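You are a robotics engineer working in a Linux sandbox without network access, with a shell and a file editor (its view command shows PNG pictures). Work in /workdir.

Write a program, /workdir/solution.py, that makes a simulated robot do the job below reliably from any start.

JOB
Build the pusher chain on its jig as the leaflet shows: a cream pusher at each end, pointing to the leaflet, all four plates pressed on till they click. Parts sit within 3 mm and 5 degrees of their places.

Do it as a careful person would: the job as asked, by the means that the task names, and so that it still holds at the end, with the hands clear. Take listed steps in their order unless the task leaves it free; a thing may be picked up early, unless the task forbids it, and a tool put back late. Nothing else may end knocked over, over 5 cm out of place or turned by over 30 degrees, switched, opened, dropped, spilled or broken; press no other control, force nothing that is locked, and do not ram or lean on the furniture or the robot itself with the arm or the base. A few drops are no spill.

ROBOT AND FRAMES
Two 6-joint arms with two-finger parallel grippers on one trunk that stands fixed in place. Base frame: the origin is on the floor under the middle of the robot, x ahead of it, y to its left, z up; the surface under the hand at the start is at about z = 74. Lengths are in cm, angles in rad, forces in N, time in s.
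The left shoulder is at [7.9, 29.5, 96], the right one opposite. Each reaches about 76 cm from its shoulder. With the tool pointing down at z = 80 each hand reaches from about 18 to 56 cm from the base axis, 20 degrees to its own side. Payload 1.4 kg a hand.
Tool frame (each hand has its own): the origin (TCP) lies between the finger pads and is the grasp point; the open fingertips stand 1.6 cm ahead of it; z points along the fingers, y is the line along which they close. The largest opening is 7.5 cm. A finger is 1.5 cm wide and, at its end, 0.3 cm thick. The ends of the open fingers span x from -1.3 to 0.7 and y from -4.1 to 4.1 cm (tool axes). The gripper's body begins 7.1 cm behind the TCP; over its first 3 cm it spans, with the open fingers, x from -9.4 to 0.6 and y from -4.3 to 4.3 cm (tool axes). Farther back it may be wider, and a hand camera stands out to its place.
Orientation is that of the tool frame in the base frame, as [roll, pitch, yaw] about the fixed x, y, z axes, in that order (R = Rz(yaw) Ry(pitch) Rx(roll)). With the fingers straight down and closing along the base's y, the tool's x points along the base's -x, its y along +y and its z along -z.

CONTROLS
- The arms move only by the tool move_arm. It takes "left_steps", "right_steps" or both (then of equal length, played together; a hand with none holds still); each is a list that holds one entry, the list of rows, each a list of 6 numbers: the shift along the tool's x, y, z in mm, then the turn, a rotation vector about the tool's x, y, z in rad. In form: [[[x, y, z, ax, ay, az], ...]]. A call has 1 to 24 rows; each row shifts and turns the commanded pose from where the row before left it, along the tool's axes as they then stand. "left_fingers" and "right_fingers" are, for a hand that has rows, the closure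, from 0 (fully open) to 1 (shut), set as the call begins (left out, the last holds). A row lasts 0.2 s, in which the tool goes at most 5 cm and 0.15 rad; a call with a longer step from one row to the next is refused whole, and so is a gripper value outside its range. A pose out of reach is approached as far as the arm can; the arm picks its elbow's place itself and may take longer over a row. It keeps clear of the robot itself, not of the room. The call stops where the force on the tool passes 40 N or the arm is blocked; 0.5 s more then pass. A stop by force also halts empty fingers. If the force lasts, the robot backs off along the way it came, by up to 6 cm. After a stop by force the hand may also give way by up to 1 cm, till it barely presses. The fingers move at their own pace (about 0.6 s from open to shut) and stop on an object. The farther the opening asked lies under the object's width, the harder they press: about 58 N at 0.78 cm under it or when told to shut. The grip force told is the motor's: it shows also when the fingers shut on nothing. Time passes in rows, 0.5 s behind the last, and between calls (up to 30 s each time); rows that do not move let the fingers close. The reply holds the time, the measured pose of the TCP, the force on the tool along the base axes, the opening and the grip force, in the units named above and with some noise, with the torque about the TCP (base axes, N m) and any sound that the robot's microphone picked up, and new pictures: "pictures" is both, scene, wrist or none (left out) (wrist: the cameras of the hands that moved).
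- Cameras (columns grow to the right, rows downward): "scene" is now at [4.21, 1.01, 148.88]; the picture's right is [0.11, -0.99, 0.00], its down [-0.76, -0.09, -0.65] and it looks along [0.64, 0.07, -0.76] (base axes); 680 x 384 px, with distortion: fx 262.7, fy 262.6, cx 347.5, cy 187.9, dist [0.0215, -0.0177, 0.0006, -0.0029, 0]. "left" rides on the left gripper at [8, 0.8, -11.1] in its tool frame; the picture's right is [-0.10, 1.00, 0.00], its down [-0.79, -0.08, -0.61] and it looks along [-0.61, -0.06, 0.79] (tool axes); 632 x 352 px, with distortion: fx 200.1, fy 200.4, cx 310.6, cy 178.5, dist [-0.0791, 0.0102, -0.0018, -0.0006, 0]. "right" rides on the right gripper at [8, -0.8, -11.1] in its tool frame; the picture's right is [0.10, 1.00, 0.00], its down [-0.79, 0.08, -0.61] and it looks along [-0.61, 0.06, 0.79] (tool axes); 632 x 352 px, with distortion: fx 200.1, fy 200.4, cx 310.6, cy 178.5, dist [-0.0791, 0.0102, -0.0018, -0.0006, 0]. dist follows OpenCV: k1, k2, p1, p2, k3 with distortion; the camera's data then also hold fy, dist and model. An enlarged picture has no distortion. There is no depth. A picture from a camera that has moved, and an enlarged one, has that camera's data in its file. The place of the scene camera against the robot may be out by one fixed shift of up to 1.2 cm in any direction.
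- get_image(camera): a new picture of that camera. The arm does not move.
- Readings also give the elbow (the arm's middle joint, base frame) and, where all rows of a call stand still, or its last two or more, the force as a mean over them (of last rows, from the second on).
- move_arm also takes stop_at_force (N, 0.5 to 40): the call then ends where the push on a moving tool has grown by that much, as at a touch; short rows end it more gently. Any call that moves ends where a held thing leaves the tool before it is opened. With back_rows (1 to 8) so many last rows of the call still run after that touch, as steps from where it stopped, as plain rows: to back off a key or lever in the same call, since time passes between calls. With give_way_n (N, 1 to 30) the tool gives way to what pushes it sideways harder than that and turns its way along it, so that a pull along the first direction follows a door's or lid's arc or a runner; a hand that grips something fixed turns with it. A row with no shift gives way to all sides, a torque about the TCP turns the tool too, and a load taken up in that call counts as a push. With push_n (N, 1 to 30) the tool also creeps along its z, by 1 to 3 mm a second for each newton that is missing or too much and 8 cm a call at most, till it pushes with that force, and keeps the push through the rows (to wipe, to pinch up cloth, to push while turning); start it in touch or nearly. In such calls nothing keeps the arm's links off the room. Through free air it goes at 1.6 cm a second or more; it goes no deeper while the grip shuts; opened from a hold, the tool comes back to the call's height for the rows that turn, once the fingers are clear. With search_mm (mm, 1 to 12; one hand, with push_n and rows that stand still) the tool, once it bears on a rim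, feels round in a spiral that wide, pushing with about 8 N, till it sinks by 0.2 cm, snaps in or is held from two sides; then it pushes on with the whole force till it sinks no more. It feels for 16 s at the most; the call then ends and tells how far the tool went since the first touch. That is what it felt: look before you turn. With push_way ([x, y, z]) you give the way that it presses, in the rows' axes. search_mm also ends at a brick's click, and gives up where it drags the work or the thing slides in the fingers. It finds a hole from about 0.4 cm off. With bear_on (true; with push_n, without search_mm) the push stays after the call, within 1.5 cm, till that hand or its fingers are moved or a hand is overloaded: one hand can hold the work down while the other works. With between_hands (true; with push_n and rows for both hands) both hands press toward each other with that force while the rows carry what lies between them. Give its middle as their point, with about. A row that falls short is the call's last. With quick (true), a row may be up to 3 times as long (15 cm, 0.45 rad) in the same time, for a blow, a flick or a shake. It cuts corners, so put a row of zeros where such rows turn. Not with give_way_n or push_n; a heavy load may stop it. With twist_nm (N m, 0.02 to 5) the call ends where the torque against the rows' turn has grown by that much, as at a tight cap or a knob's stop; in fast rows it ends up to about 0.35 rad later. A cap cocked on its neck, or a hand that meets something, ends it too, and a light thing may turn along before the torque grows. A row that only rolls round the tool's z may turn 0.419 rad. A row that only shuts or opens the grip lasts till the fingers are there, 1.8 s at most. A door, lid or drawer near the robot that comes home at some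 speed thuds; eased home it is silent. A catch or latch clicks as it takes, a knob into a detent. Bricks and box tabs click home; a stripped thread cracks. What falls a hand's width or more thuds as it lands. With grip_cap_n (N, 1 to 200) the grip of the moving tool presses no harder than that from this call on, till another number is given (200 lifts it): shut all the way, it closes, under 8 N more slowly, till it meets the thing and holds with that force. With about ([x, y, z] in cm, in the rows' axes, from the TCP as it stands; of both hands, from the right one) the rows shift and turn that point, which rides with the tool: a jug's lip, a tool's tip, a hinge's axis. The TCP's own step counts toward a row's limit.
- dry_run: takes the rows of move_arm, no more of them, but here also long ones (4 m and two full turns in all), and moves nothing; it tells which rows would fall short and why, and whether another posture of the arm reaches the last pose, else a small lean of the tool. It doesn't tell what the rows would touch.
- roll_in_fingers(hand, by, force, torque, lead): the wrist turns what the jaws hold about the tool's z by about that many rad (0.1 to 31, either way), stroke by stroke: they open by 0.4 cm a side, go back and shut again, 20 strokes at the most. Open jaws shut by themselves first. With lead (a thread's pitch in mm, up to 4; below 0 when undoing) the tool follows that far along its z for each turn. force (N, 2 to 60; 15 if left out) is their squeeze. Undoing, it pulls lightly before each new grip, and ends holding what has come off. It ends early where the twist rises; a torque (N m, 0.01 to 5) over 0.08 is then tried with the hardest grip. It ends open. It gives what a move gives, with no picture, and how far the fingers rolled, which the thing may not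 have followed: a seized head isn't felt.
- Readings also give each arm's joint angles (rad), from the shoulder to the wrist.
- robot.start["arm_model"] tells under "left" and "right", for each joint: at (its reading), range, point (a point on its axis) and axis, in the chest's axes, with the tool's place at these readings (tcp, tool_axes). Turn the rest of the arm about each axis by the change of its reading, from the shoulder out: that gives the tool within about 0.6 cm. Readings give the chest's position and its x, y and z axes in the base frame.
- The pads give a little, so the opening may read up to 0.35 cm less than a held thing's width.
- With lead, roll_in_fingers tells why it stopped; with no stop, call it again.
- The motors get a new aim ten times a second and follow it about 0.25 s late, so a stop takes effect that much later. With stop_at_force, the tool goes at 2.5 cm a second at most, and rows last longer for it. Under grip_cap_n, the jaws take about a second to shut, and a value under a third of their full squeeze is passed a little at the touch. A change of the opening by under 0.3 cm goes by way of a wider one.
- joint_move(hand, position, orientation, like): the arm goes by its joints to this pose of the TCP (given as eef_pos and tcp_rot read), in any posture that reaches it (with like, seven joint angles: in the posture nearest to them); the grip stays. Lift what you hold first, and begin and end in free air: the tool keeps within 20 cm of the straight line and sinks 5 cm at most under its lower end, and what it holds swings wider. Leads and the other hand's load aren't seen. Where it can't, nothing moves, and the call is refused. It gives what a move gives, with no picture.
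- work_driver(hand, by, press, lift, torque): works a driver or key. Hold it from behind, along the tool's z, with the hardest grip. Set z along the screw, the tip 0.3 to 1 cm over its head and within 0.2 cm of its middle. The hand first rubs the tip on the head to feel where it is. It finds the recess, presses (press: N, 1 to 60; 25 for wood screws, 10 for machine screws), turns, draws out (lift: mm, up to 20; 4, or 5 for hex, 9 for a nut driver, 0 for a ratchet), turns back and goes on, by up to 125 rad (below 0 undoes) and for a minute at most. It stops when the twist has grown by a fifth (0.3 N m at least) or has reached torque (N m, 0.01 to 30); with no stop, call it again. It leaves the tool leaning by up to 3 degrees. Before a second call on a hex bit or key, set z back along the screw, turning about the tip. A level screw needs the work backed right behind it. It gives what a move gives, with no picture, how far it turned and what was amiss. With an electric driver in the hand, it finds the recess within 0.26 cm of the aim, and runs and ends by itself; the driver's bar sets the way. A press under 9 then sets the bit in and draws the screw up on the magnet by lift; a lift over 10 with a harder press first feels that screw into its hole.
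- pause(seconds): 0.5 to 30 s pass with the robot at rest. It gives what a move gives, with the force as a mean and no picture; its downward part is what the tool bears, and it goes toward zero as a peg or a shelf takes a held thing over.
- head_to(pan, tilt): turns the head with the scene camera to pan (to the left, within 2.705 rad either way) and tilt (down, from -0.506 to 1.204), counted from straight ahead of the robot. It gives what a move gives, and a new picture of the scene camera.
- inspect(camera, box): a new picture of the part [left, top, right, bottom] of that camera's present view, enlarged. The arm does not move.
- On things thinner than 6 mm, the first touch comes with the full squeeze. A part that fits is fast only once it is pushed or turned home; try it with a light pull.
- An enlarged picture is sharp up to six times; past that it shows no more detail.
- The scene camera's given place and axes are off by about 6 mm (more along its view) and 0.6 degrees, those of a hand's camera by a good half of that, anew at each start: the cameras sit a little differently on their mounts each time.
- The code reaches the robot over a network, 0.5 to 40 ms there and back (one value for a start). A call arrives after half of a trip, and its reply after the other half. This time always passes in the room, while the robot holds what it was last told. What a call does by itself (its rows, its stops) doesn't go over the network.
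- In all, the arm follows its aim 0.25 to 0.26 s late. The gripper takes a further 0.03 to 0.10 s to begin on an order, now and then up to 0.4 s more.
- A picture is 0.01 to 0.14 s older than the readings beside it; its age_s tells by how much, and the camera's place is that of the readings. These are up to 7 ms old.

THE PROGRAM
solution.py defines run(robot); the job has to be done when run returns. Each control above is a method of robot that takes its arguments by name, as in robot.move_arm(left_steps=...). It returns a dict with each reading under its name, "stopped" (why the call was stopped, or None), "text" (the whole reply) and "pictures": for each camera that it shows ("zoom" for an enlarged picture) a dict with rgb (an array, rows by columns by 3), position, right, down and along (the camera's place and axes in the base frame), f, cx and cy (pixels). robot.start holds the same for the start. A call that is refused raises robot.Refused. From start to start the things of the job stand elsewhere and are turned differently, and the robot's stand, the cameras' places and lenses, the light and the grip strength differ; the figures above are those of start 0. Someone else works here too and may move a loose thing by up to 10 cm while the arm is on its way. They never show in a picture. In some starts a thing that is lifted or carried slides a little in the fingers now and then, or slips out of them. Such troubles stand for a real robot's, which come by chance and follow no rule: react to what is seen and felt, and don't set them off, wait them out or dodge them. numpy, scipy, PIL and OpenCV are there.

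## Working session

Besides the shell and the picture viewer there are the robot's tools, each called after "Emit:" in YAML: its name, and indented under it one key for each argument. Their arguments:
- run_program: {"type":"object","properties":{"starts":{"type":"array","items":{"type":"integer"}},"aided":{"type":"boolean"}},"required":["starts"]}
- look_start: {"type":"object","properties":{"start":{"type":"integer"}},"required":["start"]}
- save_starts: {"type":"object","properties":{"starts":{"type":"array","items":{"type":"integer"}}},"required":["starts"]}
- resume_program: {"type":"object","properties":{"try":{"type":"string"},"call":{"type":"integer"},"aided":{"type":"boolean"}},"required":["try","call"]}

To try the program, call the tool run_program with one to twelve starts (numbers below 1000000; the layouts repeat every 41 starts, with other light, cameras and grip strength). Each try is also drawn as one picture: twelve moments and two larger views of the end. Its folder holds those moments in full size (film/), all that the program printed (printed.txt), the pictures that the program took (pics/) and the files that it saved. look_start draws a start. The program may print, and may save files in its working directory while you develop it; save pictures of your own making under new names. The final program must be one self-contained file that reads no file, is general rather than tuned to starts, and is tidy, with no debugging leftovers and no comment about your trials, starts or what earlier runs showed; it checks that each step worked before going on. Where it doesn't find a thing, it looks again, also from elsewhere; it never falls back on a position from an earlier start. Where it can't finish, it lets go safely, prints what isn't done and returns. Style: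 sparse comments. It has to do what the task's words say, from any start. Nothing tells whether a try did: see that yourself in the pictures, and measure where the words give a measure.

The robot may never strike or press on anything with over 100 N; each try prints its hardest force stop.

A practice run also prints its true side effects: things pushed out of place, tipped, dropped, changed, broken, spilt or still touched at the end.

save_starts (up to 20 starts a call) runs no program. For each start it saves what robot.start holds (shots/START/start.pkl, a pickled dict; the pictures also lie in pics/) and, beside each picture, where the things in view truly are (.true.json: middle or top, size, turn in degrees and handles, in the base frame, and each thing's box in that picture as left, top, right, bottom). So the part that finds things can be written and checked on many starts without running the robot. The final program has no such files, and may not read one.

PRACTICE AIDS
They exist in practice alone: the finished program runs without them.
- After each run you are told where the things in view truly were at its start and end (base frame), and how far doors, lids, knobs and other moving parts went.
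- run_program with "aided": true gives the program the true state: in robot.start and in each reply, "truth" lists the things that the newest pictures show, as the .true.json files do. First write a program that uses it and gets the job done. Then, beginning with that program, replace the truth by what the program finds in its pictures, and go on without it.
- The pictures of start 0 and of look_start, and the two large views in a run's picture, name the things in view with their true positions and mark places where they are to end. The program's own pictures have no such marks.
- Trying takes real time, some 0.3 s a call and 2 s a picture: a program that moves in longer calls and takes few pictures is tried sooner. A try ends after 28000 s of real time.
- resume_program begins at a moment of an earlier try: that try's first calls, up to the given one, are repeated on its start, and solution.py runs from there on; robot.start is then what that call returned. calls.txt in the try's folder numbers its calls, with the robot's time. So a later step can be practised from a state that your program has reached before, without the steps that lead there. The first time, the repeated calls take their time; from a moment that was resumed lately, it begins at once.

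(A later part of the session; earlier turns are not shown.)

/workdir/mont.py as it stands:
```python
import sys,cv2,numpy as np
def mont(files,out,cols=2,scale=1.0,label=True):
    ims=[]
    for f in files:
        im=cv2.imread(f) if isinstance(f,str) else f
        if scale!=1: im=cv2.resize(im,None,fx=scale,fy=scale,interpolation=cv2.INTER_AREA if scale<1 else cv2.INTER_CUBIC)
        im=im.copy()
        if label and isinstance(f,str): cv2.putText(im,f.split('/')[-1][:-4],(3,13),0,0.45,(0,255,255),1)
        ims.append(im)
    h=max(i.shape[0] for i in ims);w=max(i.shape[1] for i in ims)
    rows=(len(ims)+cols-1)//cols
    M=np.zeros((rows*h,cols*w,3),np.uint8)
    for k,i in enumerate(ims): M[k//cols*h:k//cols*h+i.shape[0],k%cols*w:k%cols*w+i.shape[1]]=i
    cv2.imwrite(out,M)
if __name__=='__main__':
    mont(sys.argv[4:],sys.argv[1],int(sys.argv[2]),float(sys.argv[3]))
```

View /workdir/runs/026_start133/film.png

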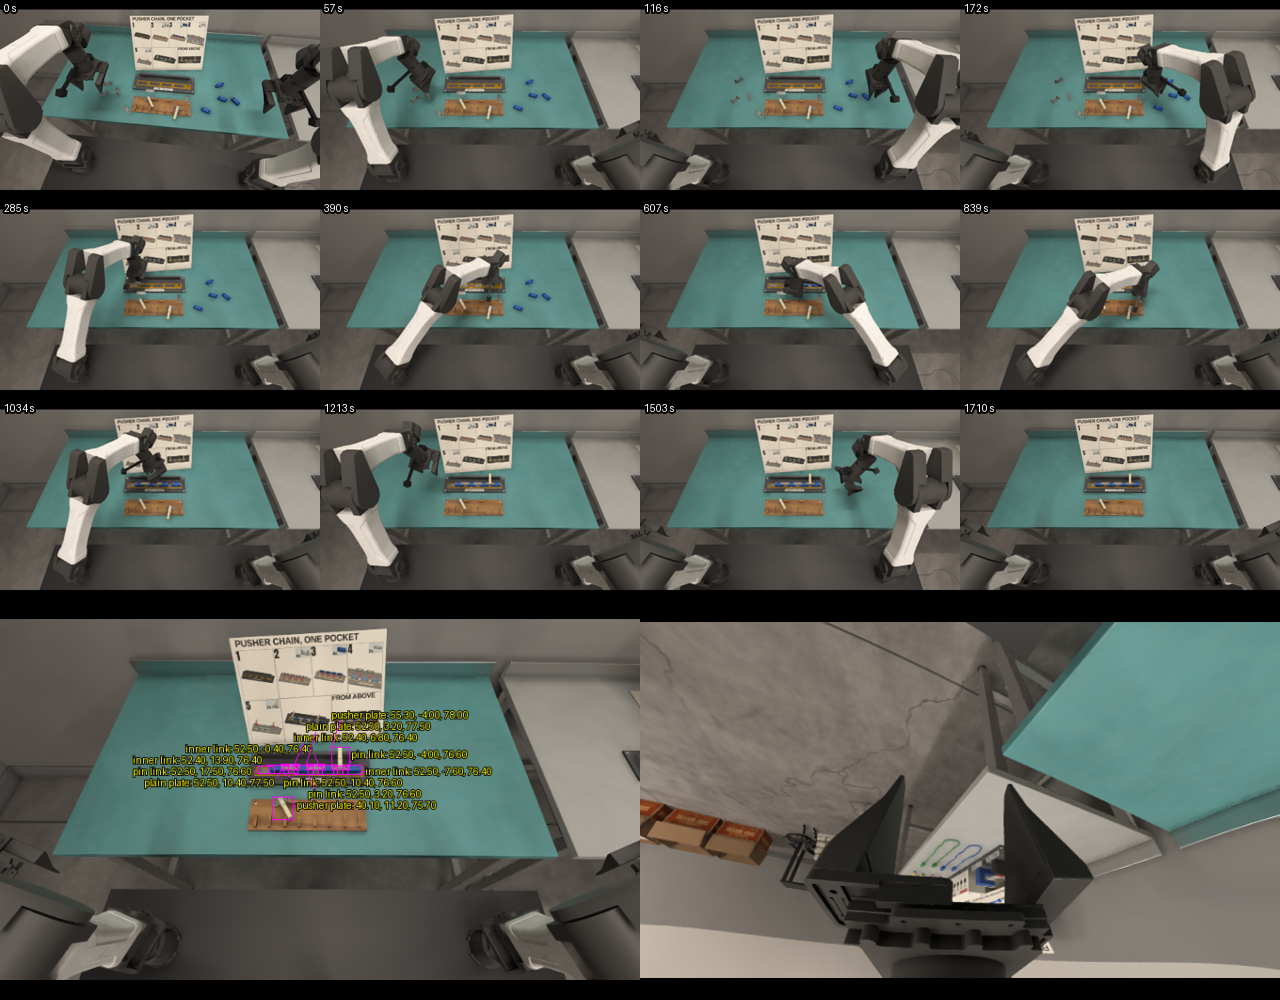

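```bash
cd /workdir && grep -n "pusher" runs/026_start133/log.txt | cut -c1-200 | head -60; ls runs/026_start133/pics | tail -40; cat t19.py; cat dev.py
```

```text
1:   pusher plate [] next 0.48
38:   pusher plate [] next 0.49
136:   pusher plate [] next 0.49
297:   pusher plate [] next 0.5
364:   pusher plate [] next 0.46
366:   pusher plate [] next 0.47
368:   pusher plate [] next 0.43
370:   pusher plate [0.84] next 0.47
372:[105] locate pusher plate [0.75] ends 0.69 face 1.00 share 0.98 tilt 24.5 z 75.62 d [-1.15 -2.8  -1.27 -0.32  0.85 -0.49]
373:== pusher plate [38.06 -4.14] right w1.2/1.2 pitch 20 to 10.8 cost 1.6
376:[106] locate pusher plate [0.68] ends 0.65 face 0.64 share 1.00 tilt 24.4 z 75.59 d [-0.53  0.91 -0.31  0.17 -0.22  0.03]
397:   pusher plate [0.84] next 0.5
399:   pusher plate [0.84] next 0.33
401:   pusher plate [0.84] next 0.46
403:   pusher plate [0.84] next 0.55
405:   pusher plate [0.84] next 0.14
407:   pusher plate [0.84] next 0.07
409:   pusher plate [0.84] next 0
411:   pusher plate [0.84] next 0
413:   pusher plate [0.84] next 0.26
415:   pusher plate [0.84] next 0.19
417:   pusher plate [0.84] next 0.17
419:   pusher plate [0.84] next 0.15
426:   pusher plate [0.84] next 0.47
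428:   pusher plate [0.84] next 0.48
430:   pusher plate [0.84] next 0.41
432:   pusher plate [0.84 0.86] next 0.62
434:Setback: no pusher plate is to be found within reach
435:   pusher plate [0.84] next 0.44
437:Setback: no pusher plate is to be found within reach
438:   pusher plate [0.84] next 0.47
440:Setback: no pusher plate is to be found within reach
441:   pusher plate [0.84] next 0.44
443:Setback: no pusher plate is to be found within reach
444:   pusher plate [0.84] next 0.46
446:Setback: no pusher plate is to be found within reach
447:   pusher plate [0.84] next 0.44
449:Setback: no pusher plate is to be found within reach
450:   pusher plate [0.84] next 0.44
452:Setback: no pusher plate is to be found within reach
453:   pusher plate [0.84] next 0.47
455:Setback: no pusher plate is to be found within reach
456:   pusher plate [0.84] next 0.44
458:Setback: no pusher plate is to be found within reach
459:   pusher plate [0.84] next 0.44
461:Setback: no pusher plate is to be found within reach
462:   pusher plate [0.84] next 0.44
464:Setback: no pusher plate is to be found within reach
465:   pusher plate [0.84] next 0.45
467:Setback: no pusher plate is to be found within reach
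468:   pusher plate [0.84] next 0.46
470:Setback: no pusher plate is to be found within reach
471:Not done: pusher plate 1
930_zoom.json
930_zoom.png
934_zoom.json
934_zoom.png
938_zoom.json
938_zoom.png
941_zoom.json
941_zoom.png
943_zoom.json
943_zoom.png
946_zoom.json
946_zoom.png
949_zoom.json
949_zoom.png
951_zoom.json
951_zoom.png
954_zoom.json
954_zoom.png
957_zoom.json
957_zoom.png
962_zoom.json
962_zoom.png
965_zoom.json
965_zoom.png
968_zoom.json
968_zoom.png
970_zoom.json
970_zoom.png
975_zoom.json
975_zoom.png
978_zoom.json
978_zoom.png
982_zoom.json
982_zoom.png
988_zoom.json
988_zoom.png
991_zoom.json
991_zoom.png
995_zoom.json
995_zoom.png
"""benchmark of link recognition after drops: t19.py part(0|1) [all]"""
exec(open('/workdir/t17.py').read().split("if __name__")[0])
OFF={'pin link':[0,0,1.4],'inner link':[0,0,.9]}
fs=[];OFF[PLAIN]=[0,0,.15];OFF[PUSHER]=[0,2.8,.65];KINDS=(PLAIN,PUSHER) if 'plates' in sys.argv else (PIN,INNER)
for f in sorted(glob.glob('/workdir/runs/02[2-9]_start*/drop*.pkl')):
    idx=f+'.idx'
    if not os.path.exists(idx):
        d=pickle.load(open(f,'rb'));pickle.dump((d['kind'],[t for t in d['truth'] if t['name']==d['kind']]),open(idx,'wb'))
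    kind,ts=pickle.load(open(idx,'rb'))
    if kind in KINDS and ('plates' in sys.argv or any(9<t['tilt']<171 for t in ts)!=('level' in sys.argv)):fs.append(f)
only=[a for a in sys.argv[2:] if '_' in a]
if only:fs=[f for f in fs if any(a in f for a in only)]
for f in fs[int(sys.argv[1])::2] if sys.argv[1]!='a' else fs:
    d,b,tiles=load(f);kind=d['kind'];t0=time.time()
    known=b.parts+[Part(k,X,None) for k,X in d['parts'] if k!=kind and not any(distance(X,p.X)<.01 for p in b.parts)]
    keep=dict(COUNT);COUNT.update({k:0 for k in COUNT if k!=kind});COUNT[INNER]=4 if kind==INNER or True else 0
    COUNT[INNER]=4;known2=known+([] if kind==INNER else [Part(INNER,pose((0,0,0)))]*4)
    parts=recognise(b,[t for t in tiles if not t[0].hand],[t for t in tiles if t[0].hand],known2);COUNT.update(keep)
    ts=[t for t in d['truth'] if t['name']==kind];out=[]
    fold=lambda a:min(a,180-a) if kind in(INNER,PLAIN) else a
    def err(p,t):return np.linalg.norm((apply(p.X,OFF[kind])-t['centre']+(np.r_[d['jig'][:2,3],0]*0))[:2]-DJ),abs(fold(tilt_of(p.X)/DEG)-fold(t['tilt']))
    mine=[p for p in parts if p.kind==kind]
    ds=[min((apply(p.X,OFF[kind])[:2]-t['centre'][:2] for t in ts),key=np.linalg.norm) for p in mine];ds=[x for x in ds if np.linalg.norm(x)<2];DJ=np.median(ds,0) if ds else np.zeros(2)
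    good=lambda p,t:err(p,t)[0]<1.3 and err(p,t)[1]<14
    for t in ts:
        hit=[p for p in mine if good(p,t)];best=max([p.score for p in FOUND[kind] if good(p,t)],default=0)
        if 9<t['tilt']<171 or not hit:out.append(f"{'ok' if hit else 'MISS'}(tilt {t['tilt']} {best:.2f})")
    out+=[f'FALSE({p.score:.2f} tilt {tilt_of(p.X)/DEG:.0f} off {min(err(p,t)[0] for t in ts):.1f})' for p in mine if not any(good(p,t) for t in ts)]
    ghost=max([p.score for p in FOUND[kind] if min(err(p,t)[0] for t in ts)>2.5 and not any(p.overlaps(q) for q in parts) and (p.checked or not echoes(kind,p.X,p.eye,parts))],default=0)
    _p(f[14:-4],kind[:3],len(tiles),f'{time.time()-t0:.0f}s',*out,f'ghost {ghost:.2f}',flush=True)
import pickle,glob,time,sys,os
for f in sorted(glob.glob('/workdir/src/*.py')):
    exec(compile(open(f).read(),f,'exec'))
from mont import mont
np.set_printoptions(precision=3,suppress=True,linewidth=200)
STARTS=[0,1,2,4,5,6,7,10,11,13,15,16,17,18]
def data(s): return pickle.load(open(glob.glob(f'/workdir/runs/00[78]_start{s}/log.pkl')[0],'rb'))
def draw(view,items,k=1,im=None,others=()):
    if im is None: im=cv2.resize(view.rgb[:,:,::-1],None,fx=k,fy=k,interpolation=cv2.INTER_CUBIC)
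    for shape,X,*col in items:
        rows=shape.visible(apply(inv(X),view.X[:3,3]));P=apply(X,rows[:,:3]);P=P[view.shows(P,others)]
        for u in view.project(P): cv2.circle(im,tuple(np.rint(((u+.5)*k-.5)*8).astype(int)),6,col[0] if col else (0,0,255),-1,cv2.LINE_AA,3)
    return im
def crop(im,view,c,half,k=1,size=300):
    u=(view.project(c)[0]+.5)*k-.5;h=half*view.scale(c)*k
    return cv2.warpAffine(im,np.array([[size/2/h,0,size/2-u[0]*size/2/h],[0,size/2/h,size/2-u[1]*size/2/h]]),(size,size),flags=cv2.INTER_LINEAR)
def text(im,s,y=14): cv2.putText(im,s,(3,y),0,.45,(0,0,0),3);cv2.putText(im,s,(3,y),0,.45,(0,255,255),1);return im
MOUNT={s:mount(s) for s in SIDES}
def toolpose(e):
    r=e['r'];s=e['side'];return pose(r[s+'_eef_pos'],Rotation.from_euler('xyz',r[s+'_tcp_rot']).as_matrix())
def qof(e): return np.delete(np.array(e['r'][e['side']+'_joint angles']),2)
def handview(e,key='pic'):
    V=View(e[key]);gap=round(e['r'][e['side']+'_finger_gap'],1);V.blockers=[(gripper(gap),inv(MOUNT[e['side']]))];return V
def truepose(t):
    off={'pin link':[0,0,1.4],'inner link':[0,0,.9],'plain plate':[0,0,.15],'pusher plate':[0,2.8,.65]}[t['name']];R=rz(t['yaw']*DEG)
    return pose(np.array(t['centre'])-R@off,R)
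JIGS=pickle.load(open('/workdir/jigs.pkl','rb'))
```

```bash
cd /workdir && cat src/e_detect.py src/d_fit.py; cat src/b_shapes.py
```

```text
# ---------------------------------------------------------------- finding things

BINS = 12
LEVEL = [(0, 0)]
LEANS = {PIN: LEVEL, INNER: LEVEL,
         PLAIN: LEVEL + [(r, 0) for r in (-50, -38, -22, 22, 38, 50)] + [(0, p) for p in (-35, -18, 18, 35)],
         PUSHER: LEVEL + [(-20, 0), (20, 0), (0, -20), (0, 20)]}
COUNT = {PUSHER: 2, INNER: 4, PIN: 4, PLAIN: 2}


def direction_maps(view, box, z, cell):
    """For each direction, how clearly an edge crosses each cell of the box on the plane at z."""
    x, y = np.meshgrid(np.arange(box[0], box[1], cell / 2), np.arange(box[2], box[3], cell / 2), indexing="ij")
    uv = view.project(np.c_[x.ravel(), y.ravel(), np.full(x.size, z)]).reshape(*x.shape, 2)
    plan = view.sample(uv)
    dx, dy = cv2.Sobel(plan, -1, 0, 1) / 4, cv2.Sobel(plan, -1, 1, 0) / 4
    along, cross = (dx * dx - dy * dy).sum(2), 2 * (dx * dy).sum(2)
    power = np.hypot(along, cross) / (plan.mean(2) / 100 + 0.15)
    strength = power / (power + 16.0 ** 2) * ((uv > 2) & (uv < view.size - 3)).all(2)
    angle = np.arctan2(cross, along) / 2
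    maps = []
    for k in range(BINS):
        layer = cv2.dilate((strength * np.cos(angle - k * np.pi / BINS) ** 8).astype(np.float32), np.ones((3, 3)))
        maps.append(cv2.GaussianBlur(layer, (0, 0), 1.0)[::2, ::2])
    return np.array(maps)


def sweep(view, maps, box, z, cell, shape, stances, most):
    """The best (score, pose) pairs of sliding the shape, in each stance, over the direction maps."""
    middle = np.array([box[0] + box[1], box[2] + box[3], 2 * z]) / 2
    eye, pad = view.X[:3, 3] - middle, int(1.3 * np.abs(shape.edges[:, :3]).max() / cell) + 25
    rows, columns = maps.shape[1:]
    padded = np.pad(maps, ((0, 0), (pad, pad), (pad, pad)))
    best, which = np.zeros((rows, columns), np.float32), np.zeros((rows, columns), int)
    for i, X in enumerate(stances):
        if unit(eye) @ X[:3, 2] < 0.22 and not tipped(X):
            continue
        edges = shape.visible(apply(inv(X), eye))
        edges = edges[edges[:, 9] != FAINT][::1 + len(edges) // 80]
        ends = [apply(X, edges[:, :3] + edges[:, 3:6] * d) for d in (0, 0.01)]
        a, b = (p[:, :2] + (p[:, :2] - eye[:2]) * p[:, 2:] / (eye[2] - p[:, 2:]) for p in ends)
        bins = np.rint((np.arctan2(*(b - a).T[::-1]) / np.pi + 0.5) * BINS).astype(int) % BINS
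        total = np.zeros_like(best)
        for k, (r, c) in zip(bins, (np.rint(a / cell).astype(int) + pad).clip(0, 2 * pad)):
            total += padded[k, r:r + rows, c:c + columns]
        total /= len(bins)
        which[total > best] = i
        best = np.maximum(best, total)
    peaks = np.argwhere(best == cv2.dilate(best, np.ones((7, 7))))
    peaks = peaks[np.argsort(-best[tuple(peaks.T)])[:most]]
    return [(best[r, c], shifted(stances[which[r, c]], (box[0] + r * cell, box[2] + c * cell, z))) for r, c in peaks]


def stances_of(kind, tumbled):
    """Groups of poses at the origin; the ways in which a tumbled link can lie look too alike to be sought together."""
    def stances(yaws, leans):
        return [pose(R=rz(yaw * DEG) @ ry(pitch * DEG) @ rx(roll * DEG)) for yaw in yaws for roll, pitch in leans]

    if not tumbled:
        return [stances(range(0, 360 if kind == PUSHER else 180, 9), LEANS[kind])]
    rolls = (0, 25, 50), (tilt_of(ON_ITS_SIDE[kind]) / DEG,)
    groups = [stances(range(a, a + 180, 9), list(itertools.product(r, (-20, 0, 20)))) for r in rolls for a in (0, 180)]
    return [[shifted(X, UP - apply(X, MIDDLE[kind])) for X in group] for group in groups]


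# ---------------------------------------------------------------- fitting shapes to pictures

class View:
    """A picture with its camera's pose X; blockers are (shape, pose) pairs that ride with the camera."""

    def __init__(self, picture, X=None):
        self.rgb = picture["rgb"]
        self.image = cv2.GaussianBlur(self.rgb.astype(np.float32), (0, 0), 0.7)
        self.size = np.array(self.rgb.shape[1::-1])
        self.focal = np.array([picture["f"], picture.get("fy", picture["f"])])
        self.centre = np.array([picture["cx"], picture["cy"]]) - 0.5
        self.dist = np.array(picture.get("dist", np.zeros(5)), float)
        axes = Rotation.from_matrix(np.c_[picture["right"], picture["down"], picture["along"]]).as_matrix()
        self.X = pose(picture["position"], axes) if X is None else X
        self.blockers = []

    def project(self, points):
        c = apply(inv(self.X), np.atleast_2d(points))
        x, y = (c[:, :2] / np.maximum(c[:, 2:], 1e-3)).T
        k1, k2, p1, p2, k3 = self.dist
        r2 = np.minimum(x * x + y * y, 6.0)
        radial = 1 + r2 * (k1 + r2 * (k2 + r2 * k3))
        u = x * radial + 2 * p1 * x * y + p2 * (r2 + 2 * x * x)
        v = y * radial + 2 * p2 * x * y + p1 * (r2 + 2 * y * y)
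        return np.c_[u, v] * self.focal + self.centre

    def scale(self, point):
        return self.focal[0] / max(apply(inv(self.X), point)[2], 1.0)

    def shows(self, points, others=(), border=3):
        uv = self.project(points)
        seen = ((uv > border) & (uv < self.size - 1 - border)).all(1)
        for shape, X in [*others, *((s, self.X @ B) for s, B in self.blockers)]:
            back = inv(X)
            seen[seen] = ~shape.hides(apply(back, points[seen]), apply(back, self.X[:3, 3]), 0.05)
        return seen

    def sample(self, uv):
        uv = uv.astype(np.float32)
        return cv2.remap(self.image, uv[..., 0], uv[..., 1], cv2.INTER_LINEAR, borderMode=cv2.BORDER_REPLICATE)


class Probe:
    """Edge strength across a shape's projected edges, and how each edge moves with the shape's pose."""

    def __init__(self, view, shape, X, pivot, reach, others):
        rows = shape.visible(apply(inv(X), view.X[:3, 3]))
        self.total = len(rows)
        self.rows = rows = rows[view.shows(apply(X, rows[:, :3]), others)]
        self.reach, self.count = reach, len(rows)
        self.points = points = apply(X, rows[:, :3])
        if not self.count:
            return
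        self.uv = uv = view.project(points)
        slope = np.stack([view.project(points + d * 1e-3) - uv for d in np.eye(3)], 2) / 1e-3
        tangent = unit(np.einsum("nij,nj->ni", slope, rows[:, 3:6] @ X[:3, :3].T))
        inward = np.einsum("nij,nj->ni", slope, rows[:, 6:9] @ X[:3, :3].T)
        normal = tangent[:, ::-1] * (1, -1)
        self.normal = normal = normal * np.where((normal * inward).sum(1) > 0, -1, 1)[:, None]
        shift = np.einsum("ni,nij->nj", normal, slope)
        self.crosswise = np.abs((normal * unit(slope @ X[:3, 0])).sum(1)) > 0.66
        self.J = np.c_[shift, np.cross(points - pivot, shift)]
        grid = uv[:, None] + np.arange(-reach - 1, reach + 2)[None, :, None] * normal[:, None]
        before, after = view.sample(grid - tangent[:, None]), view.sample(grid + tangent[:, None])
        colour = (before + after + view.sample(grid)) / 3
        fall = colour[:, :-2] - colour[:, 2:]
        mix = CONTRAST[rows[:, 9].astype(int)]
        free = (rows[:, 9] <= FAINT)[:, None]
        across = np.where(free, np.linalg.norm(fall, axis=2), np.einsum("nsc,nc->ns", fall, mix).clip(0))
        lengthwise = np.linalg.norm(after - before, axis=2)[:, 1:-1]
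        self.rise = across / np.sqrt(colour[:, 1:-1].mean(2) / 100 + 0.15)
        self.strength = self.rise ** 2 / (self.rise ** 2 + 10.0 ** 2)
        self.strength *= across ** 2 / (across ** 2 + 2 * lengthwise ** 2 + 1e-3)

    def peaks(self, most=4):
        """Offsets in pixels and strengths of the best edges across each point."""
        left, mid, right = self.rise[:, :-2], self.rise[:, 1:-1], self.rise[:, 2:]
        worth = np.where((mid >= left) & (mid > right), self.strength[:, 1:-1] * (1 + mid / 300), 0)
        offset = np.arange(1 - self.reach, self.reach) + 0.5 * (left - right) / np.minimum(left - 2 * mid + right, -1e-6)
        best = np.argsort(-worth, axis=1)[:, :most]
        return np.take_along_axis(offset, best, 1), np.take_along_axis(worth, best, 1).clip(max=1)


class Fit:
    """A pose and the share of its edges in view; score tells how well those match, ends how well the crosswise ones do."""

    def __init__(self, X, score=0.0, ends=0.0, count=0, info=np.zeros((6, 6)), share=0.0):
        self.X, self.score, self.ends, self.count, self.info, self.share = X, score, ends, count, info, share


def search(probes, mean, cov):
    """The twist that lays most edge points on edges, by ever narrower random sampling."""
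    prior, centre, width = np.linalg.inv(cov), mean, cov
    for blur in (3.0, 2.0, 1.5, 1.0, 0.7):
        tries = np.r_[[centre], RNG.multivariate_normal(centre, width, 500, method="eigh")]
        worth = -0.01 * np.einsum("ki,ij,kj->k", tries - mean, prior, tries - mean) / 6
        for p in probes:
            keep = slice(None, None, 1 + p.count // 200)
            sigma = blur * max(1, p.reach / 16)
            table = cv2.GaussianBlur(p.strength[keep].astype(np.float32), (0, 1), sigma, sigmaY=0.01) * np.sqrt(sigma)
            at = np.rint(tries @ p.J[keep].T).astype(int) + p.reach
            inside = (at >= 0) & (at <= 2 * p.reach)
            worth += (table[np.arange(len(table)), at.clip(0, 2 * p.reach)] * inside).mean(1) / len(probes)
        elite = tries[np.argsort(-worth)[:25]]
        centre, width = elite[0], np.cov(elite.T) + cov * 2e-3
    return centre


def settle(probes, mean, cov, start, widths):
    """Robust least squares on the nearest edges; the last unknowns are each picture's edge bloom."""
    n = len(probes)
    J = np.concatenate([np.c_[p.J, np.tile(np.eye(n)[i], (p.count, 1))] for i, p in enumerate(probes)])
    offset, worth = (np.concatenate(a) for a in zip(*(p.peaks() for p in probes)))
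    prior = np.eye(6 + n) / 0.3 ** 2
    prior[:6, :6] = np.linalg.inv(cov)
    mean, x = np.r_[mean, np.zeros(n)], np.r_[start, np.zeros(n)]
    for width in widths:
        miss = offset - (J @ x)[:, None]
        pull = worth ** 2 * np.exp(-0.5 * (miss / width) ** 2)
        total = pull.sum(1) + 1e-9
        weight = total / (total + 0.15) / max(1.2, width) ** 2
        data = J.T @ (J * weight[:, None])
        x = x + np.linalg.solve(data + prior, J.T @ (weight * (pull * miss).sum(1) / total) + prior @ (mean - x))
    support = (worth * np.exp(-0.5 * ((offset - (J @ x)[:, None]) / 0.9) ** 2)).max(1)
    bloom = data[6:, 6:] + prior[6:, 6:]
    return x[:6], data[:6, :6] - data[:6, 6:] @ np.linalg.solve(bloom, data[6:, :6]), support


def fit(shape, X, views, cov, others=(), pivot=None, rounds=2, reach=1.0):
    """The pose near X (within cov, about the pivot) at which the shape matches the views."""
    pivot = X[:3, 3] if pivot is None else pivot
    now, width = X, cov * reach ** 2
    for turn in range(rounds + 2):
        wide = turn < rounds
        here = apply(now @ inv(X), pivot)
        extent = np.linalg.norm(apply(now, shape.edges[:, :3]) - here, axis=1).mean()
        slack = np.sqrt(np.diag(width)[:3].max() + np.diag(width)[3:].max() * extent ** 2)
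        probes = [Probe(v, shape, now, here, int(np.clip(2.2 * slack * v.scale(here), 5, 48)) if wide else 5, others)
                  for v in views]
        total = sum(p.total for p in probes)
        probes = [p for p in probes if p.count >= 8]
        if not probes:
            return Fit(X)
        mean = twist_between(now, X, here)
        if wide:
            guess = search(probes, np.zeros(6), width)
            step, info, support = settle(probes, mean, cov, guess, (2.5, 2, 1.5, 1.5))
            width = width * 0.15
        else:
            step, info, support = settle(probes, mean, cov, np.zeros(6), (1.5, 1, 0.8, 0.6, 0.6, 0.6))
        now = moved(now, step, here)
    rows = np.concatenate([p.rows for p in probes])
    due, crosswise = np.where(rows[:, 9] == FAINT, support, 1), np.concatenate([p.crosswise for p in probes])
    ends = (support[crosswise].sum() + 1) / (due[crosswise].sum() + 1)
    return Fit(now, support.sum() / (due.sum() + 1e-9), ends, len(support), info, len(support) / total)


def best_fit(tries, good, *args, worth=lambda found: found.score, **options):
    """The best of several fits, which seek near and far by turns, or the first good one."""
    best = fit(*args, **options, reach=0.3)
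    for reach in itertools.islice(itertools.cycle((1.0, 0.6, 1.3)), tries):
        if worth(best) < good:
            best = max(best, fit(*args, **options, reach=reach), key=worth)
    return best


# ---------------------------------------------------------------- shapes

# An edge is sought as a fall of this mix of red, green and blue from inside to outside.
# ANY and FAINT edges may be of any colour, and FAINT ones may be missing.
ANY, FAINT, WARM, NEUTRAL, BRIGHT, BLUE, DARK = range(7)
CONTRAST = np.array([[0, 0, 0], [0, 0, 0], [1, 0, -1], [1, -1, 0], [.5, .6, .5], [0, -1, 1], [-.5, -.6, -.5]], np.float32)


def rect(x0, x1, y0, y1):
    return np.array([[x0, y0], [x1, y0], [x1, y1], [x0, y1]], float)


def circle(x, y, r, n=24):
    a = np.arange(n) * 2 * np.pi / n
    return np.c_[x + r * np.cos(a), y + r * np.sin(a)]


def stadium(half, r, n=12):
    a = np.linspace(-np.pi / 2, np.pi / 2, n + 1)
    end = np.c_[half + r * np.cos(a), r * np.sin(a)]
    return np.r_[end, -end]


def lift_to(outline, z):
    return np.c_[outline, np.full(len(outline), z)]


class Solid:
    """A convex body."""

    def __init__(self, points):
        self.points = np.array(points, float)
        self.planes = np.unique(ConvexHull(self.points).equations.round(6), axis=0)
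        self.middle = (self.points.min(0) + self.points.max(0)) / 2
        self.radius = np.linalg.norm(self.points - self.middle, axis=1).max()

    def gap(self, points):
        """A lower bound of each point's distance, negative inside."""
        return (points @ self.planes[:, :3].T + self.planes[:, 3]).max(-1)

    def hides(self, points, eye, grow):
        rays = eye - points
        along = np.clip(((self.middle - points) * rays).sum(1) / (rays * rays).sum(1), 0, 1)
        near = np.linalg.norm(points + along[:, None] * rays - self.middle, axis=1) < self.radius + 2 * abs(grow)
        hidden = np.zeros(len(points), bool)
        if near.any():
            start = points[near] @ self.planes[:, :3].T + self.planes[:, 3] - grow
            rate = rays[near] @ self.planes[:, :3].T
            rate[np.abs(rate) < 1e-9] = 1e-9
            t = -start / rate
            hidden[near] = np.where(rate < 0, t, 0).max(1).clip(0) < np.where(rate > 0, t, 1).min(1).clip(max=1)
        return hidden


def prism(outline, z0, z1):
    return Solid(np.r_[lift_to(outline, z0), lift_to(outline, z1)])


class Shape:
    """Convex bodies, with the edges that a camera can see of them."""

    def __init__(self, step):
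        self.step, self.solids, self.rounds = step, [], []
        self.edges = np.zeros((0, 11))
        self.flips, self.height = 0, -np.inf

    def reversible(self, height):
        """Declares that the edges so far look the same from below, as those of a body of this height."""
        self.flips, self.height = len(self.edges), height

    def body(self, outline, z0, z1):
        self.solids.append(prism(outline, z0, z1))

    def line(self, points, inward, contrast, rim=False, step=None):
        """Edge points along a polyline; a rim counts only where the body ends in the picture."""
        points = np.array(points, float)
        run = np.r_[0, np.linalg.norm(np.diff(points, axis=0), axis=1).cumsum()]
        n = max(2, round(run[-1] / (step or self.step)))
        s = (np.arange(n) + 0.5) * run[-1] / n
        at = np.stack([np.interp(s, run, c) for c in points.T], 1)
        tangent = unit(np.diff(points, axis=0))[np.searchsorted(run, s) - 1]
        self.edges = np.r_[self.edges, np.c_[at, tangent, inward(tangent), np.full(n, contrast), np.full(n, rim)]]

    def loop(self, outline, z, contrast, hole=False, rim=False, step=None):
        closed = lift_to(np.r_[outline, outline[:1]], z)
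        runs = [closed[i:i + 2] for i in range(4)] if len(outline) == 4 else [closed]
        for run in runs:
            if len(run) == 2:
                run = run + np.outer([1, -1], unit(run[1] - run[0])) * 0.12
            self.line(run, lambda t: np.cross(UP, t) * (-1 if hole else 1), contrast, rim, step)

    def foot(self, outline, z, contrast, step=None):
        closed = lift_to(np.r_[outline, outline[:1]], z)
        self.line(closed, lambda t: np.cross(UP, t) * 0.05 + UP, contrast, step=step)

    def round(self, x, y, r0, r1, z0, z1, contrast):
        self.rounds.append((x, y, r0, r1, z0, z1, contrast))

    def add(self, other, X, thin=1):
        """Takes in another shape that stands upright at the pose X."""
        self.solids += [Solid(apply(X, solid.points)) for solid in other.solids]
        e, R = other.edges[::thin], X[:3, :3]
        self.edges = np.r_[self.edges, np.c_[apply(X, e[:, :3]), e[:, 3:6] @ R.T, e[:, 6:9] @ R.T, e[:, 9:]]]
        for x, y, r0, r1, z0, z1, contrast in other.rounds:
            self.round(*apply(X, (x, y, 0))[:2], r0, r1, z0 + X[2, 3], z1 + X[2, 3], contrast)

    def visible(self, eye):
        """Rows of point, tangent, inward direction and contrast, seen from the eye."""
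        rows = [self.edges.copy()]
        if eye[2] < self.height / 2:
            rows[0][:self.flips, 2:9:3] = (self.height, 0, 0) - self.edges[:self.flips, 2:9:3]
        for x, y, r0, r1, z0, z1, contrast in self.rounds:
            ahead = np.r_[eye[:2] - (x, y), 0]
            cosine = r0 / max(np.linalg.norm(ahead), r0)
            if cosine > 0.3:
                continue
            n = max(2, round((z1 - z0) / self.step))
            k = (np.arange(n)[:, None] + 0.5) / n
            for side in (1, -1):
                out = unit(ahead) * cosine + side * np.cross(UP, unit(ahead)) * np.sqrt(1 - cosine ** 2)
                a, b = (x, y, z0) + out * r0, (x, y, z1) + out * r1
                rows.append(np.c_[a + k * (b - a), np.tile(np.r_[unit(b - a), -out, contrast, 0], (n, 1))])
        rows = np.concatenate(rows)
        rows = rows[(rows[:, 10] == 0) | (((eye - rows[:, :3]) * rows[:, 6:9]).sum(1) > 0)]
        return rows[~self.hides(rows[:, :3], eye, -0.012)]

    def hides(self, points, eye, grow):
        hidden = np.zeros(len(points), bool)
        for solid in self.solids:
            hidden |= solid.hides(points, eye, grow)
        return hidden

    def gap(self, points, within=2.0):
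        least = np.full(len(points), within)
        for solid in self.solids:
            near = np.linalg.norm(points - solid.middle, axis=1) < solid.radius + within
            if near.any():
                least[near] = np.minimum(least[near], solid.gap(points[near]))
        return least
```

```bash
cd /workdir && grep -n "inspect\|get_image" runs/026_start133/calls.txt | tail -170 | head -75 | cut -c1-170; ls runs/026_start133/pics | sort -n | tail -8; cat t17.py | head -50
```

```text
790:790 1052.8 s inspect
793:793 1061.2 s inspect
797:797 1075.5 s inspect
800:800 1094.2 s inspect
803:803 1100.7 s inspect
807:807 1113.1 s inspect
812:812 1140.6 s inspect
821:821 1147.8 s inspect
830:830 1156.3 s inspect
835:835 1168.0 s inspect
838:838 1170.6 s inspect
847:847 1184.3 s inspect
866:866 1215.9 s inspect
869:869 1224.8 s inspect
871:871 1228.7 s inspect
873:873 1243.7 s inspect
876:876 1252.1 s inspect
880:880 1266.8 s inspect
883:883 1285.6 s inspect
886:886 1292.6 s inspect
888:888 1296.6 s inspect
891:891 1311.7 s inspect
894:894 1320.6 s inspect
896:896 1324.6 s inspect
899:899 1337.2 s inspect
902:902 1344.0 s inspect
906:906 1356.1 s inspect
909:909 1364.1 s inspect
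912:912 1372.8 s inspect
914:914 1376.4 s inspect
919:919 1394.0 s inspect
922:922 1402.2 s inspect
926:926 1416.7 s inspect
931:931 1434.9 s inspect
934:934 1443.4 s inspect
938:938 1458.5 s inspect
943:943 1480.8 s inspect
946:946 1488.2 s inspect
950:950 1502.7 s inspect
954:954 1518.0 s inspect
957:957 1527.0 s inspect
959:959 1532.2 s inspect
963:963 1546.7 s inspect
966:966 1554.6 s inspect
973:973 1569.7 s inspect
974:974 1569.7 s inspect
975:975 1569.7 s inspect
976:976 1569.7 s inspect
977:977 1569.7 s inspect
978:978 1569.7 s inspect
979:979 1569.7 s inspect
980:980 1569.8 s inspect
981:981 1569.8 s inspect
984:984 1581.1 s inspect
987:987 1589.1 s inspect
989:989 1592.9 s inspect
992:992 1607.5 s inspect
995:995 1615.9 s inspect
997:997 1619.1 s inspect
1000:1000 1633.8 s inspect
1002:1002 1638.2 s inspect
1005:1005 1648.1 s inspect
1009:1009 1666.2 s inspect
1010:1010 1666.2 s inspect
1011:1011 1666.2 s inspect
1012:1012 1666.2 s inspect
1013:1013 1666.2 s inspect
1014:1014 1666.2 s inspect
1015:1015 1666.3 s inspect
1016:1016 1666.3 s inspect
1017:1017 1666.3 s inspect
1018:1018 1670.4 s inspect
1019:1019 1670.4 s inspect
1020:1020 1670.4 s inspect
1021:1021 1670.4 s inspect
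1173_zoom.json
1173_zoom.png
1174_zoom.json
1174_zoom.png
1175_zoom.json
1175_zoom.png
1176_zoom.json
1176_zoom.png
"""recognition on saved drops: t17.py run start.drop ..."""
exec(open('/workdir/dev.py').read())
import builtins;_p=builtins.print
def print(*a,**k):pass
def load(f):
    d=pickle.load(open(f,'rb'));b=Bench.__new__(Bench);b.jig=d['jig'];b.ground=Terrain(d['heights'].astype(float));b.table=Terrain(d['table'].astype(float))
    b.parts=[];b.mishaps=[Part(d['kind'],pose((0,0,0)),None)]
    for k,x in d['seated']:
        seat=[s for st in STAGES for s in st if s.kind==k and abs(s.x-x)<.01][0];p=Part(k,b.jig@seat.pose(),None);p.seat=seat;b.parts.append(p)
    tiles=[]
    for i,(pic,box) in enumerate(d['tiles']):
        v=View(pic);v.X=raised(v.X,d['rise']);tiles.append((v,box));v.hand=False
        if 'views' in d and d['views'][i]['gap'] is not None:
            w=d['views'][i];v.X=w['X'];v.blockers=[(gripper(w['gap']),w['B'])];v.hand=True
    return d,b,tiles
if __name__=='__main__':
  fs=[f'runs/{sys.argv[1]}_start{a.split(".")[0]}/drop{a.split(".")[1]}.pkl' for a in sys.argv[2:]] or sorted(glob.glob(f'runs/{sys.argv[1]}_start*/drop*.pkl'))
  ims=[]
  for f in fs:
    d,b,tiles=load(f);kind=d['kind'];t0=time.time()
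    keep=dict(COUNT)
    known=b.parts+[Part(k,X,None) for k,X in d['parts'] if k!=kind and not any(distance(X,p.X)<.01 for p in b.parts)]
    parts=recognise(b,tiles,known)
    _p(f,kind,f'{time.time()-t0:.0f}s')
    off={'pin link':[0,0,1.4],'inner link':[0,0,.9],'plain plate':[0,0,.15],'pusher plate':[0,2.8,.65]}[kind]
    ts=[t for t in d['truth'] if t['name']==kind]
    for p in sorted(FOUND.get(kind,[]),key=lambda p:-p.score):
        c=apply(p.X,off);t=min(ts,key=lambda t:np.linalg.norm(c-t['centre']));e=np.linalg.norm(c-t['centre'])
        chosen=p in parts
        if (chosen and (e>1.3 or abs(min(t['tilt'],180-t['tilt']) -min(tilt_of(p.X)/DEG,180-tilt_of(p.X)/DEG))>12 or tipped(p.X))) or (not chosen and p.score>.3 and (e>1.3 or tipped(p.X)!=(68<t['tilt']<120) ) and not any(p.overlaps(q) and q.score>p.score+.15 for q in parts)):
            _p('   ','*' if chosen else ' ',f"{p.score:.2f} at {c} tilt {tilt_of(p.X)/DEG:.0f} err {e:.1f} true tilt {t['tilt']}",np.array(p.dbg))
    if lacking(kind,parts):_p('    LACKS')
```

```bash
cd /workdir && ls runs/026_start133/pics | sort -n | grep png | tr '\n' ' ' | cut -c1-3000; python mont.py /tmp/m.png 3 0.8 runs/026_start133/pics/{1168,1169,1170,1171,1000,1002,1005}_zoom.png 2>&1 | tail -3
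```

```text
000_left.png 000_right.png 000_scene.png 006_scene.png 007_zoom.png 008_zoom.png 009_zoom.png 010_zoom.png 011_zoom.png 012_zoom.png 013_zoom.png 014_zoom.png 015_zoom.png 016_zoom.png 019_zoom.png 021_zoom.png 023_zoom.png 026_left.png 029_left.png 031_left.png 037_left.png 040_left.png 046_left.png 048_left.png 054_left.png 060_zoom.png 062_zoom.png 064_zoom.png 067_right.png 069_right.png 073_right.png 079_right.png 083_right.png 086_right.png 091_right.png 095_right.png 099_zoom.png 100_zoom.png 101_zoom.png 102_zoom.png 103_zoom.png 104_zoom.png 105_zoom.png 106_zoom.png 107_zoom.png 111_zoom.png 116_zoom.png 135_zoom.png 141_zoom.png 144_zoom.png 164_zoom.png 168_zoom.png 169_zoom.png 172_zoom.png 180_zoom.png 187_zoom.png 190_zoom.png 208_zoom.png 210_zoom.png 216_zoom.png 224_zoom.png 228_zoom.png 235_zoom.png 260_zoom.png 262_zoom.png 268_zoom.png 278_zoom.png 287_zoom.png 291_zoom.png 329_zoom.png 333_zoom.png 334_zoom.png 335_zoom.png 336_zoom.png 337_zoom.png 338_zoom.png 339_zoom.png 340_zoom.png 341_zoom.png 344_zoom.png 345_zoom.png 349_zoom.png 359_zoom.png 365_zoom.png 371_zoom.png 413_zoom.png 416_zoom.png 424_zoom.png 430_zoom.png 436_zoom.png 439_zoom.png 478_zoom.png 483_zoom.png 492_zoom.png 498_zoom.png 502_zoom.png 517_zoom.png 523_zoom.png 536_zoom.png 542_zoom.png 545_zoom.png 568_zoom.png 573_zoom.png 578_zoom.png 585_zoom.png 589_zoom.png 598_zoom.png 603_zoom.png 622_zoom.png 627_zoom.png 633_zoom.png 657_zoom.png 662_zoom.png 663_zoom.png 664_zoom.png 665_zoom.png 666_zoom.png 667_zoom.png 668_zoom.png 669_zoom.png 670_zoom.png 673_zoom.png 687_zoom.png 698_zoom.png 703_zoom.png 705_zoom.png 719_zoom.png 734_zoom.png 740_zoom.png 751_zoom.png 756_zoom.png 765_zoom.png 768_zoom.png 781_zoom.png 787_zoom.png 790_zoom.png 808_zoom.png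 819_zoom.png 820_zoom.png 821_zoom.png 822_zoom.png 823_zoom.png 824_zoom.png 825_zoom.png 826_zoom.png 827_zoom.png 830_zoom.png 833_zoom.png 838_zoom.png 841_zoom.png 844_zoom.png 848_zoom.png 852_zoom.png 855_zoom.png 859_zoom.png 864_zoom.png 873_zoom.png 883_zoom.png 888_zoom.png 891_zoom.png 900_zoom.png 920_zoom.png 923_zoom.png 925_zoom.png 927_zoom.png 930_zoom.png 934_zoom.png 938_zoom.png 941_zoom.png 943_zoom.png 946_zoom.png 949_zoom.png 951_zoom.png 954_zoom.png 957_zoom.png 962_zoom.png 965_zoom.png 968_zoom.png 970_zoom.png 975_zoom.png 978_zoom.png 982_zoom.png 988_zoom.png 991_zoom.png 995_zoom.png 1000_zoom.png 1003_zoom.png 1008_zoom.png 1012_zoom.png 1015_zoom.png 1017_zoom.png 1021_zoom.png 1024_zoom.png 1031_zoom.png 1032_zoom.png 1033_zoom.png 1034_zoom.png 1035_zoom.png 1036_zoom.png 1037_zoom.png 1038_zoom.png 1039_zoom.png 1042_zoom.png 1046_zoom.png 1048_zoom.png 1051_zoom.png 1054_zoom.png 1056_zoom.png 1059_zoom.png 1061_zoom.png 1064_zoom.png 1068_zoom.png 1069_zoom.png 1070_zoom.png 1071_zoom.png 1072_zoom.png 1073_zoom.png 1074_zoom.png 1075_zoom.png 1076_zoom.png 1077_zoom.png 1079_zoom.png 1080_zoom.png 1081_zoom.png 1082_zoom.png 1083_zoom.png 1084_zoom.
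                    ~~~~~~~~~~^^^^^^^^^^^^^^^^^^^^^^^^^^^^^^^^^^^^^^^^^^^^^^^^^^^^^^^^^^^^^^^^^^^^^^^^^^^^^^^^^^^^^^^^
cv2.error: OpenCV(4.12.0) /io/opencv/modules/imgproc/src/resize.cpp:4208: error: (-215:Assertion failed) !ssize.empty() in function 'resize'
```

```bash
cd /workdir && python mont.py /tmp/m.png 3 0.7 runs/026_start133/pics/{1069,1070,1071,1056,1059,1061,1064,1042,1046}_zoom.png 2>&1 | tail -3
```

```text
(no output)
```

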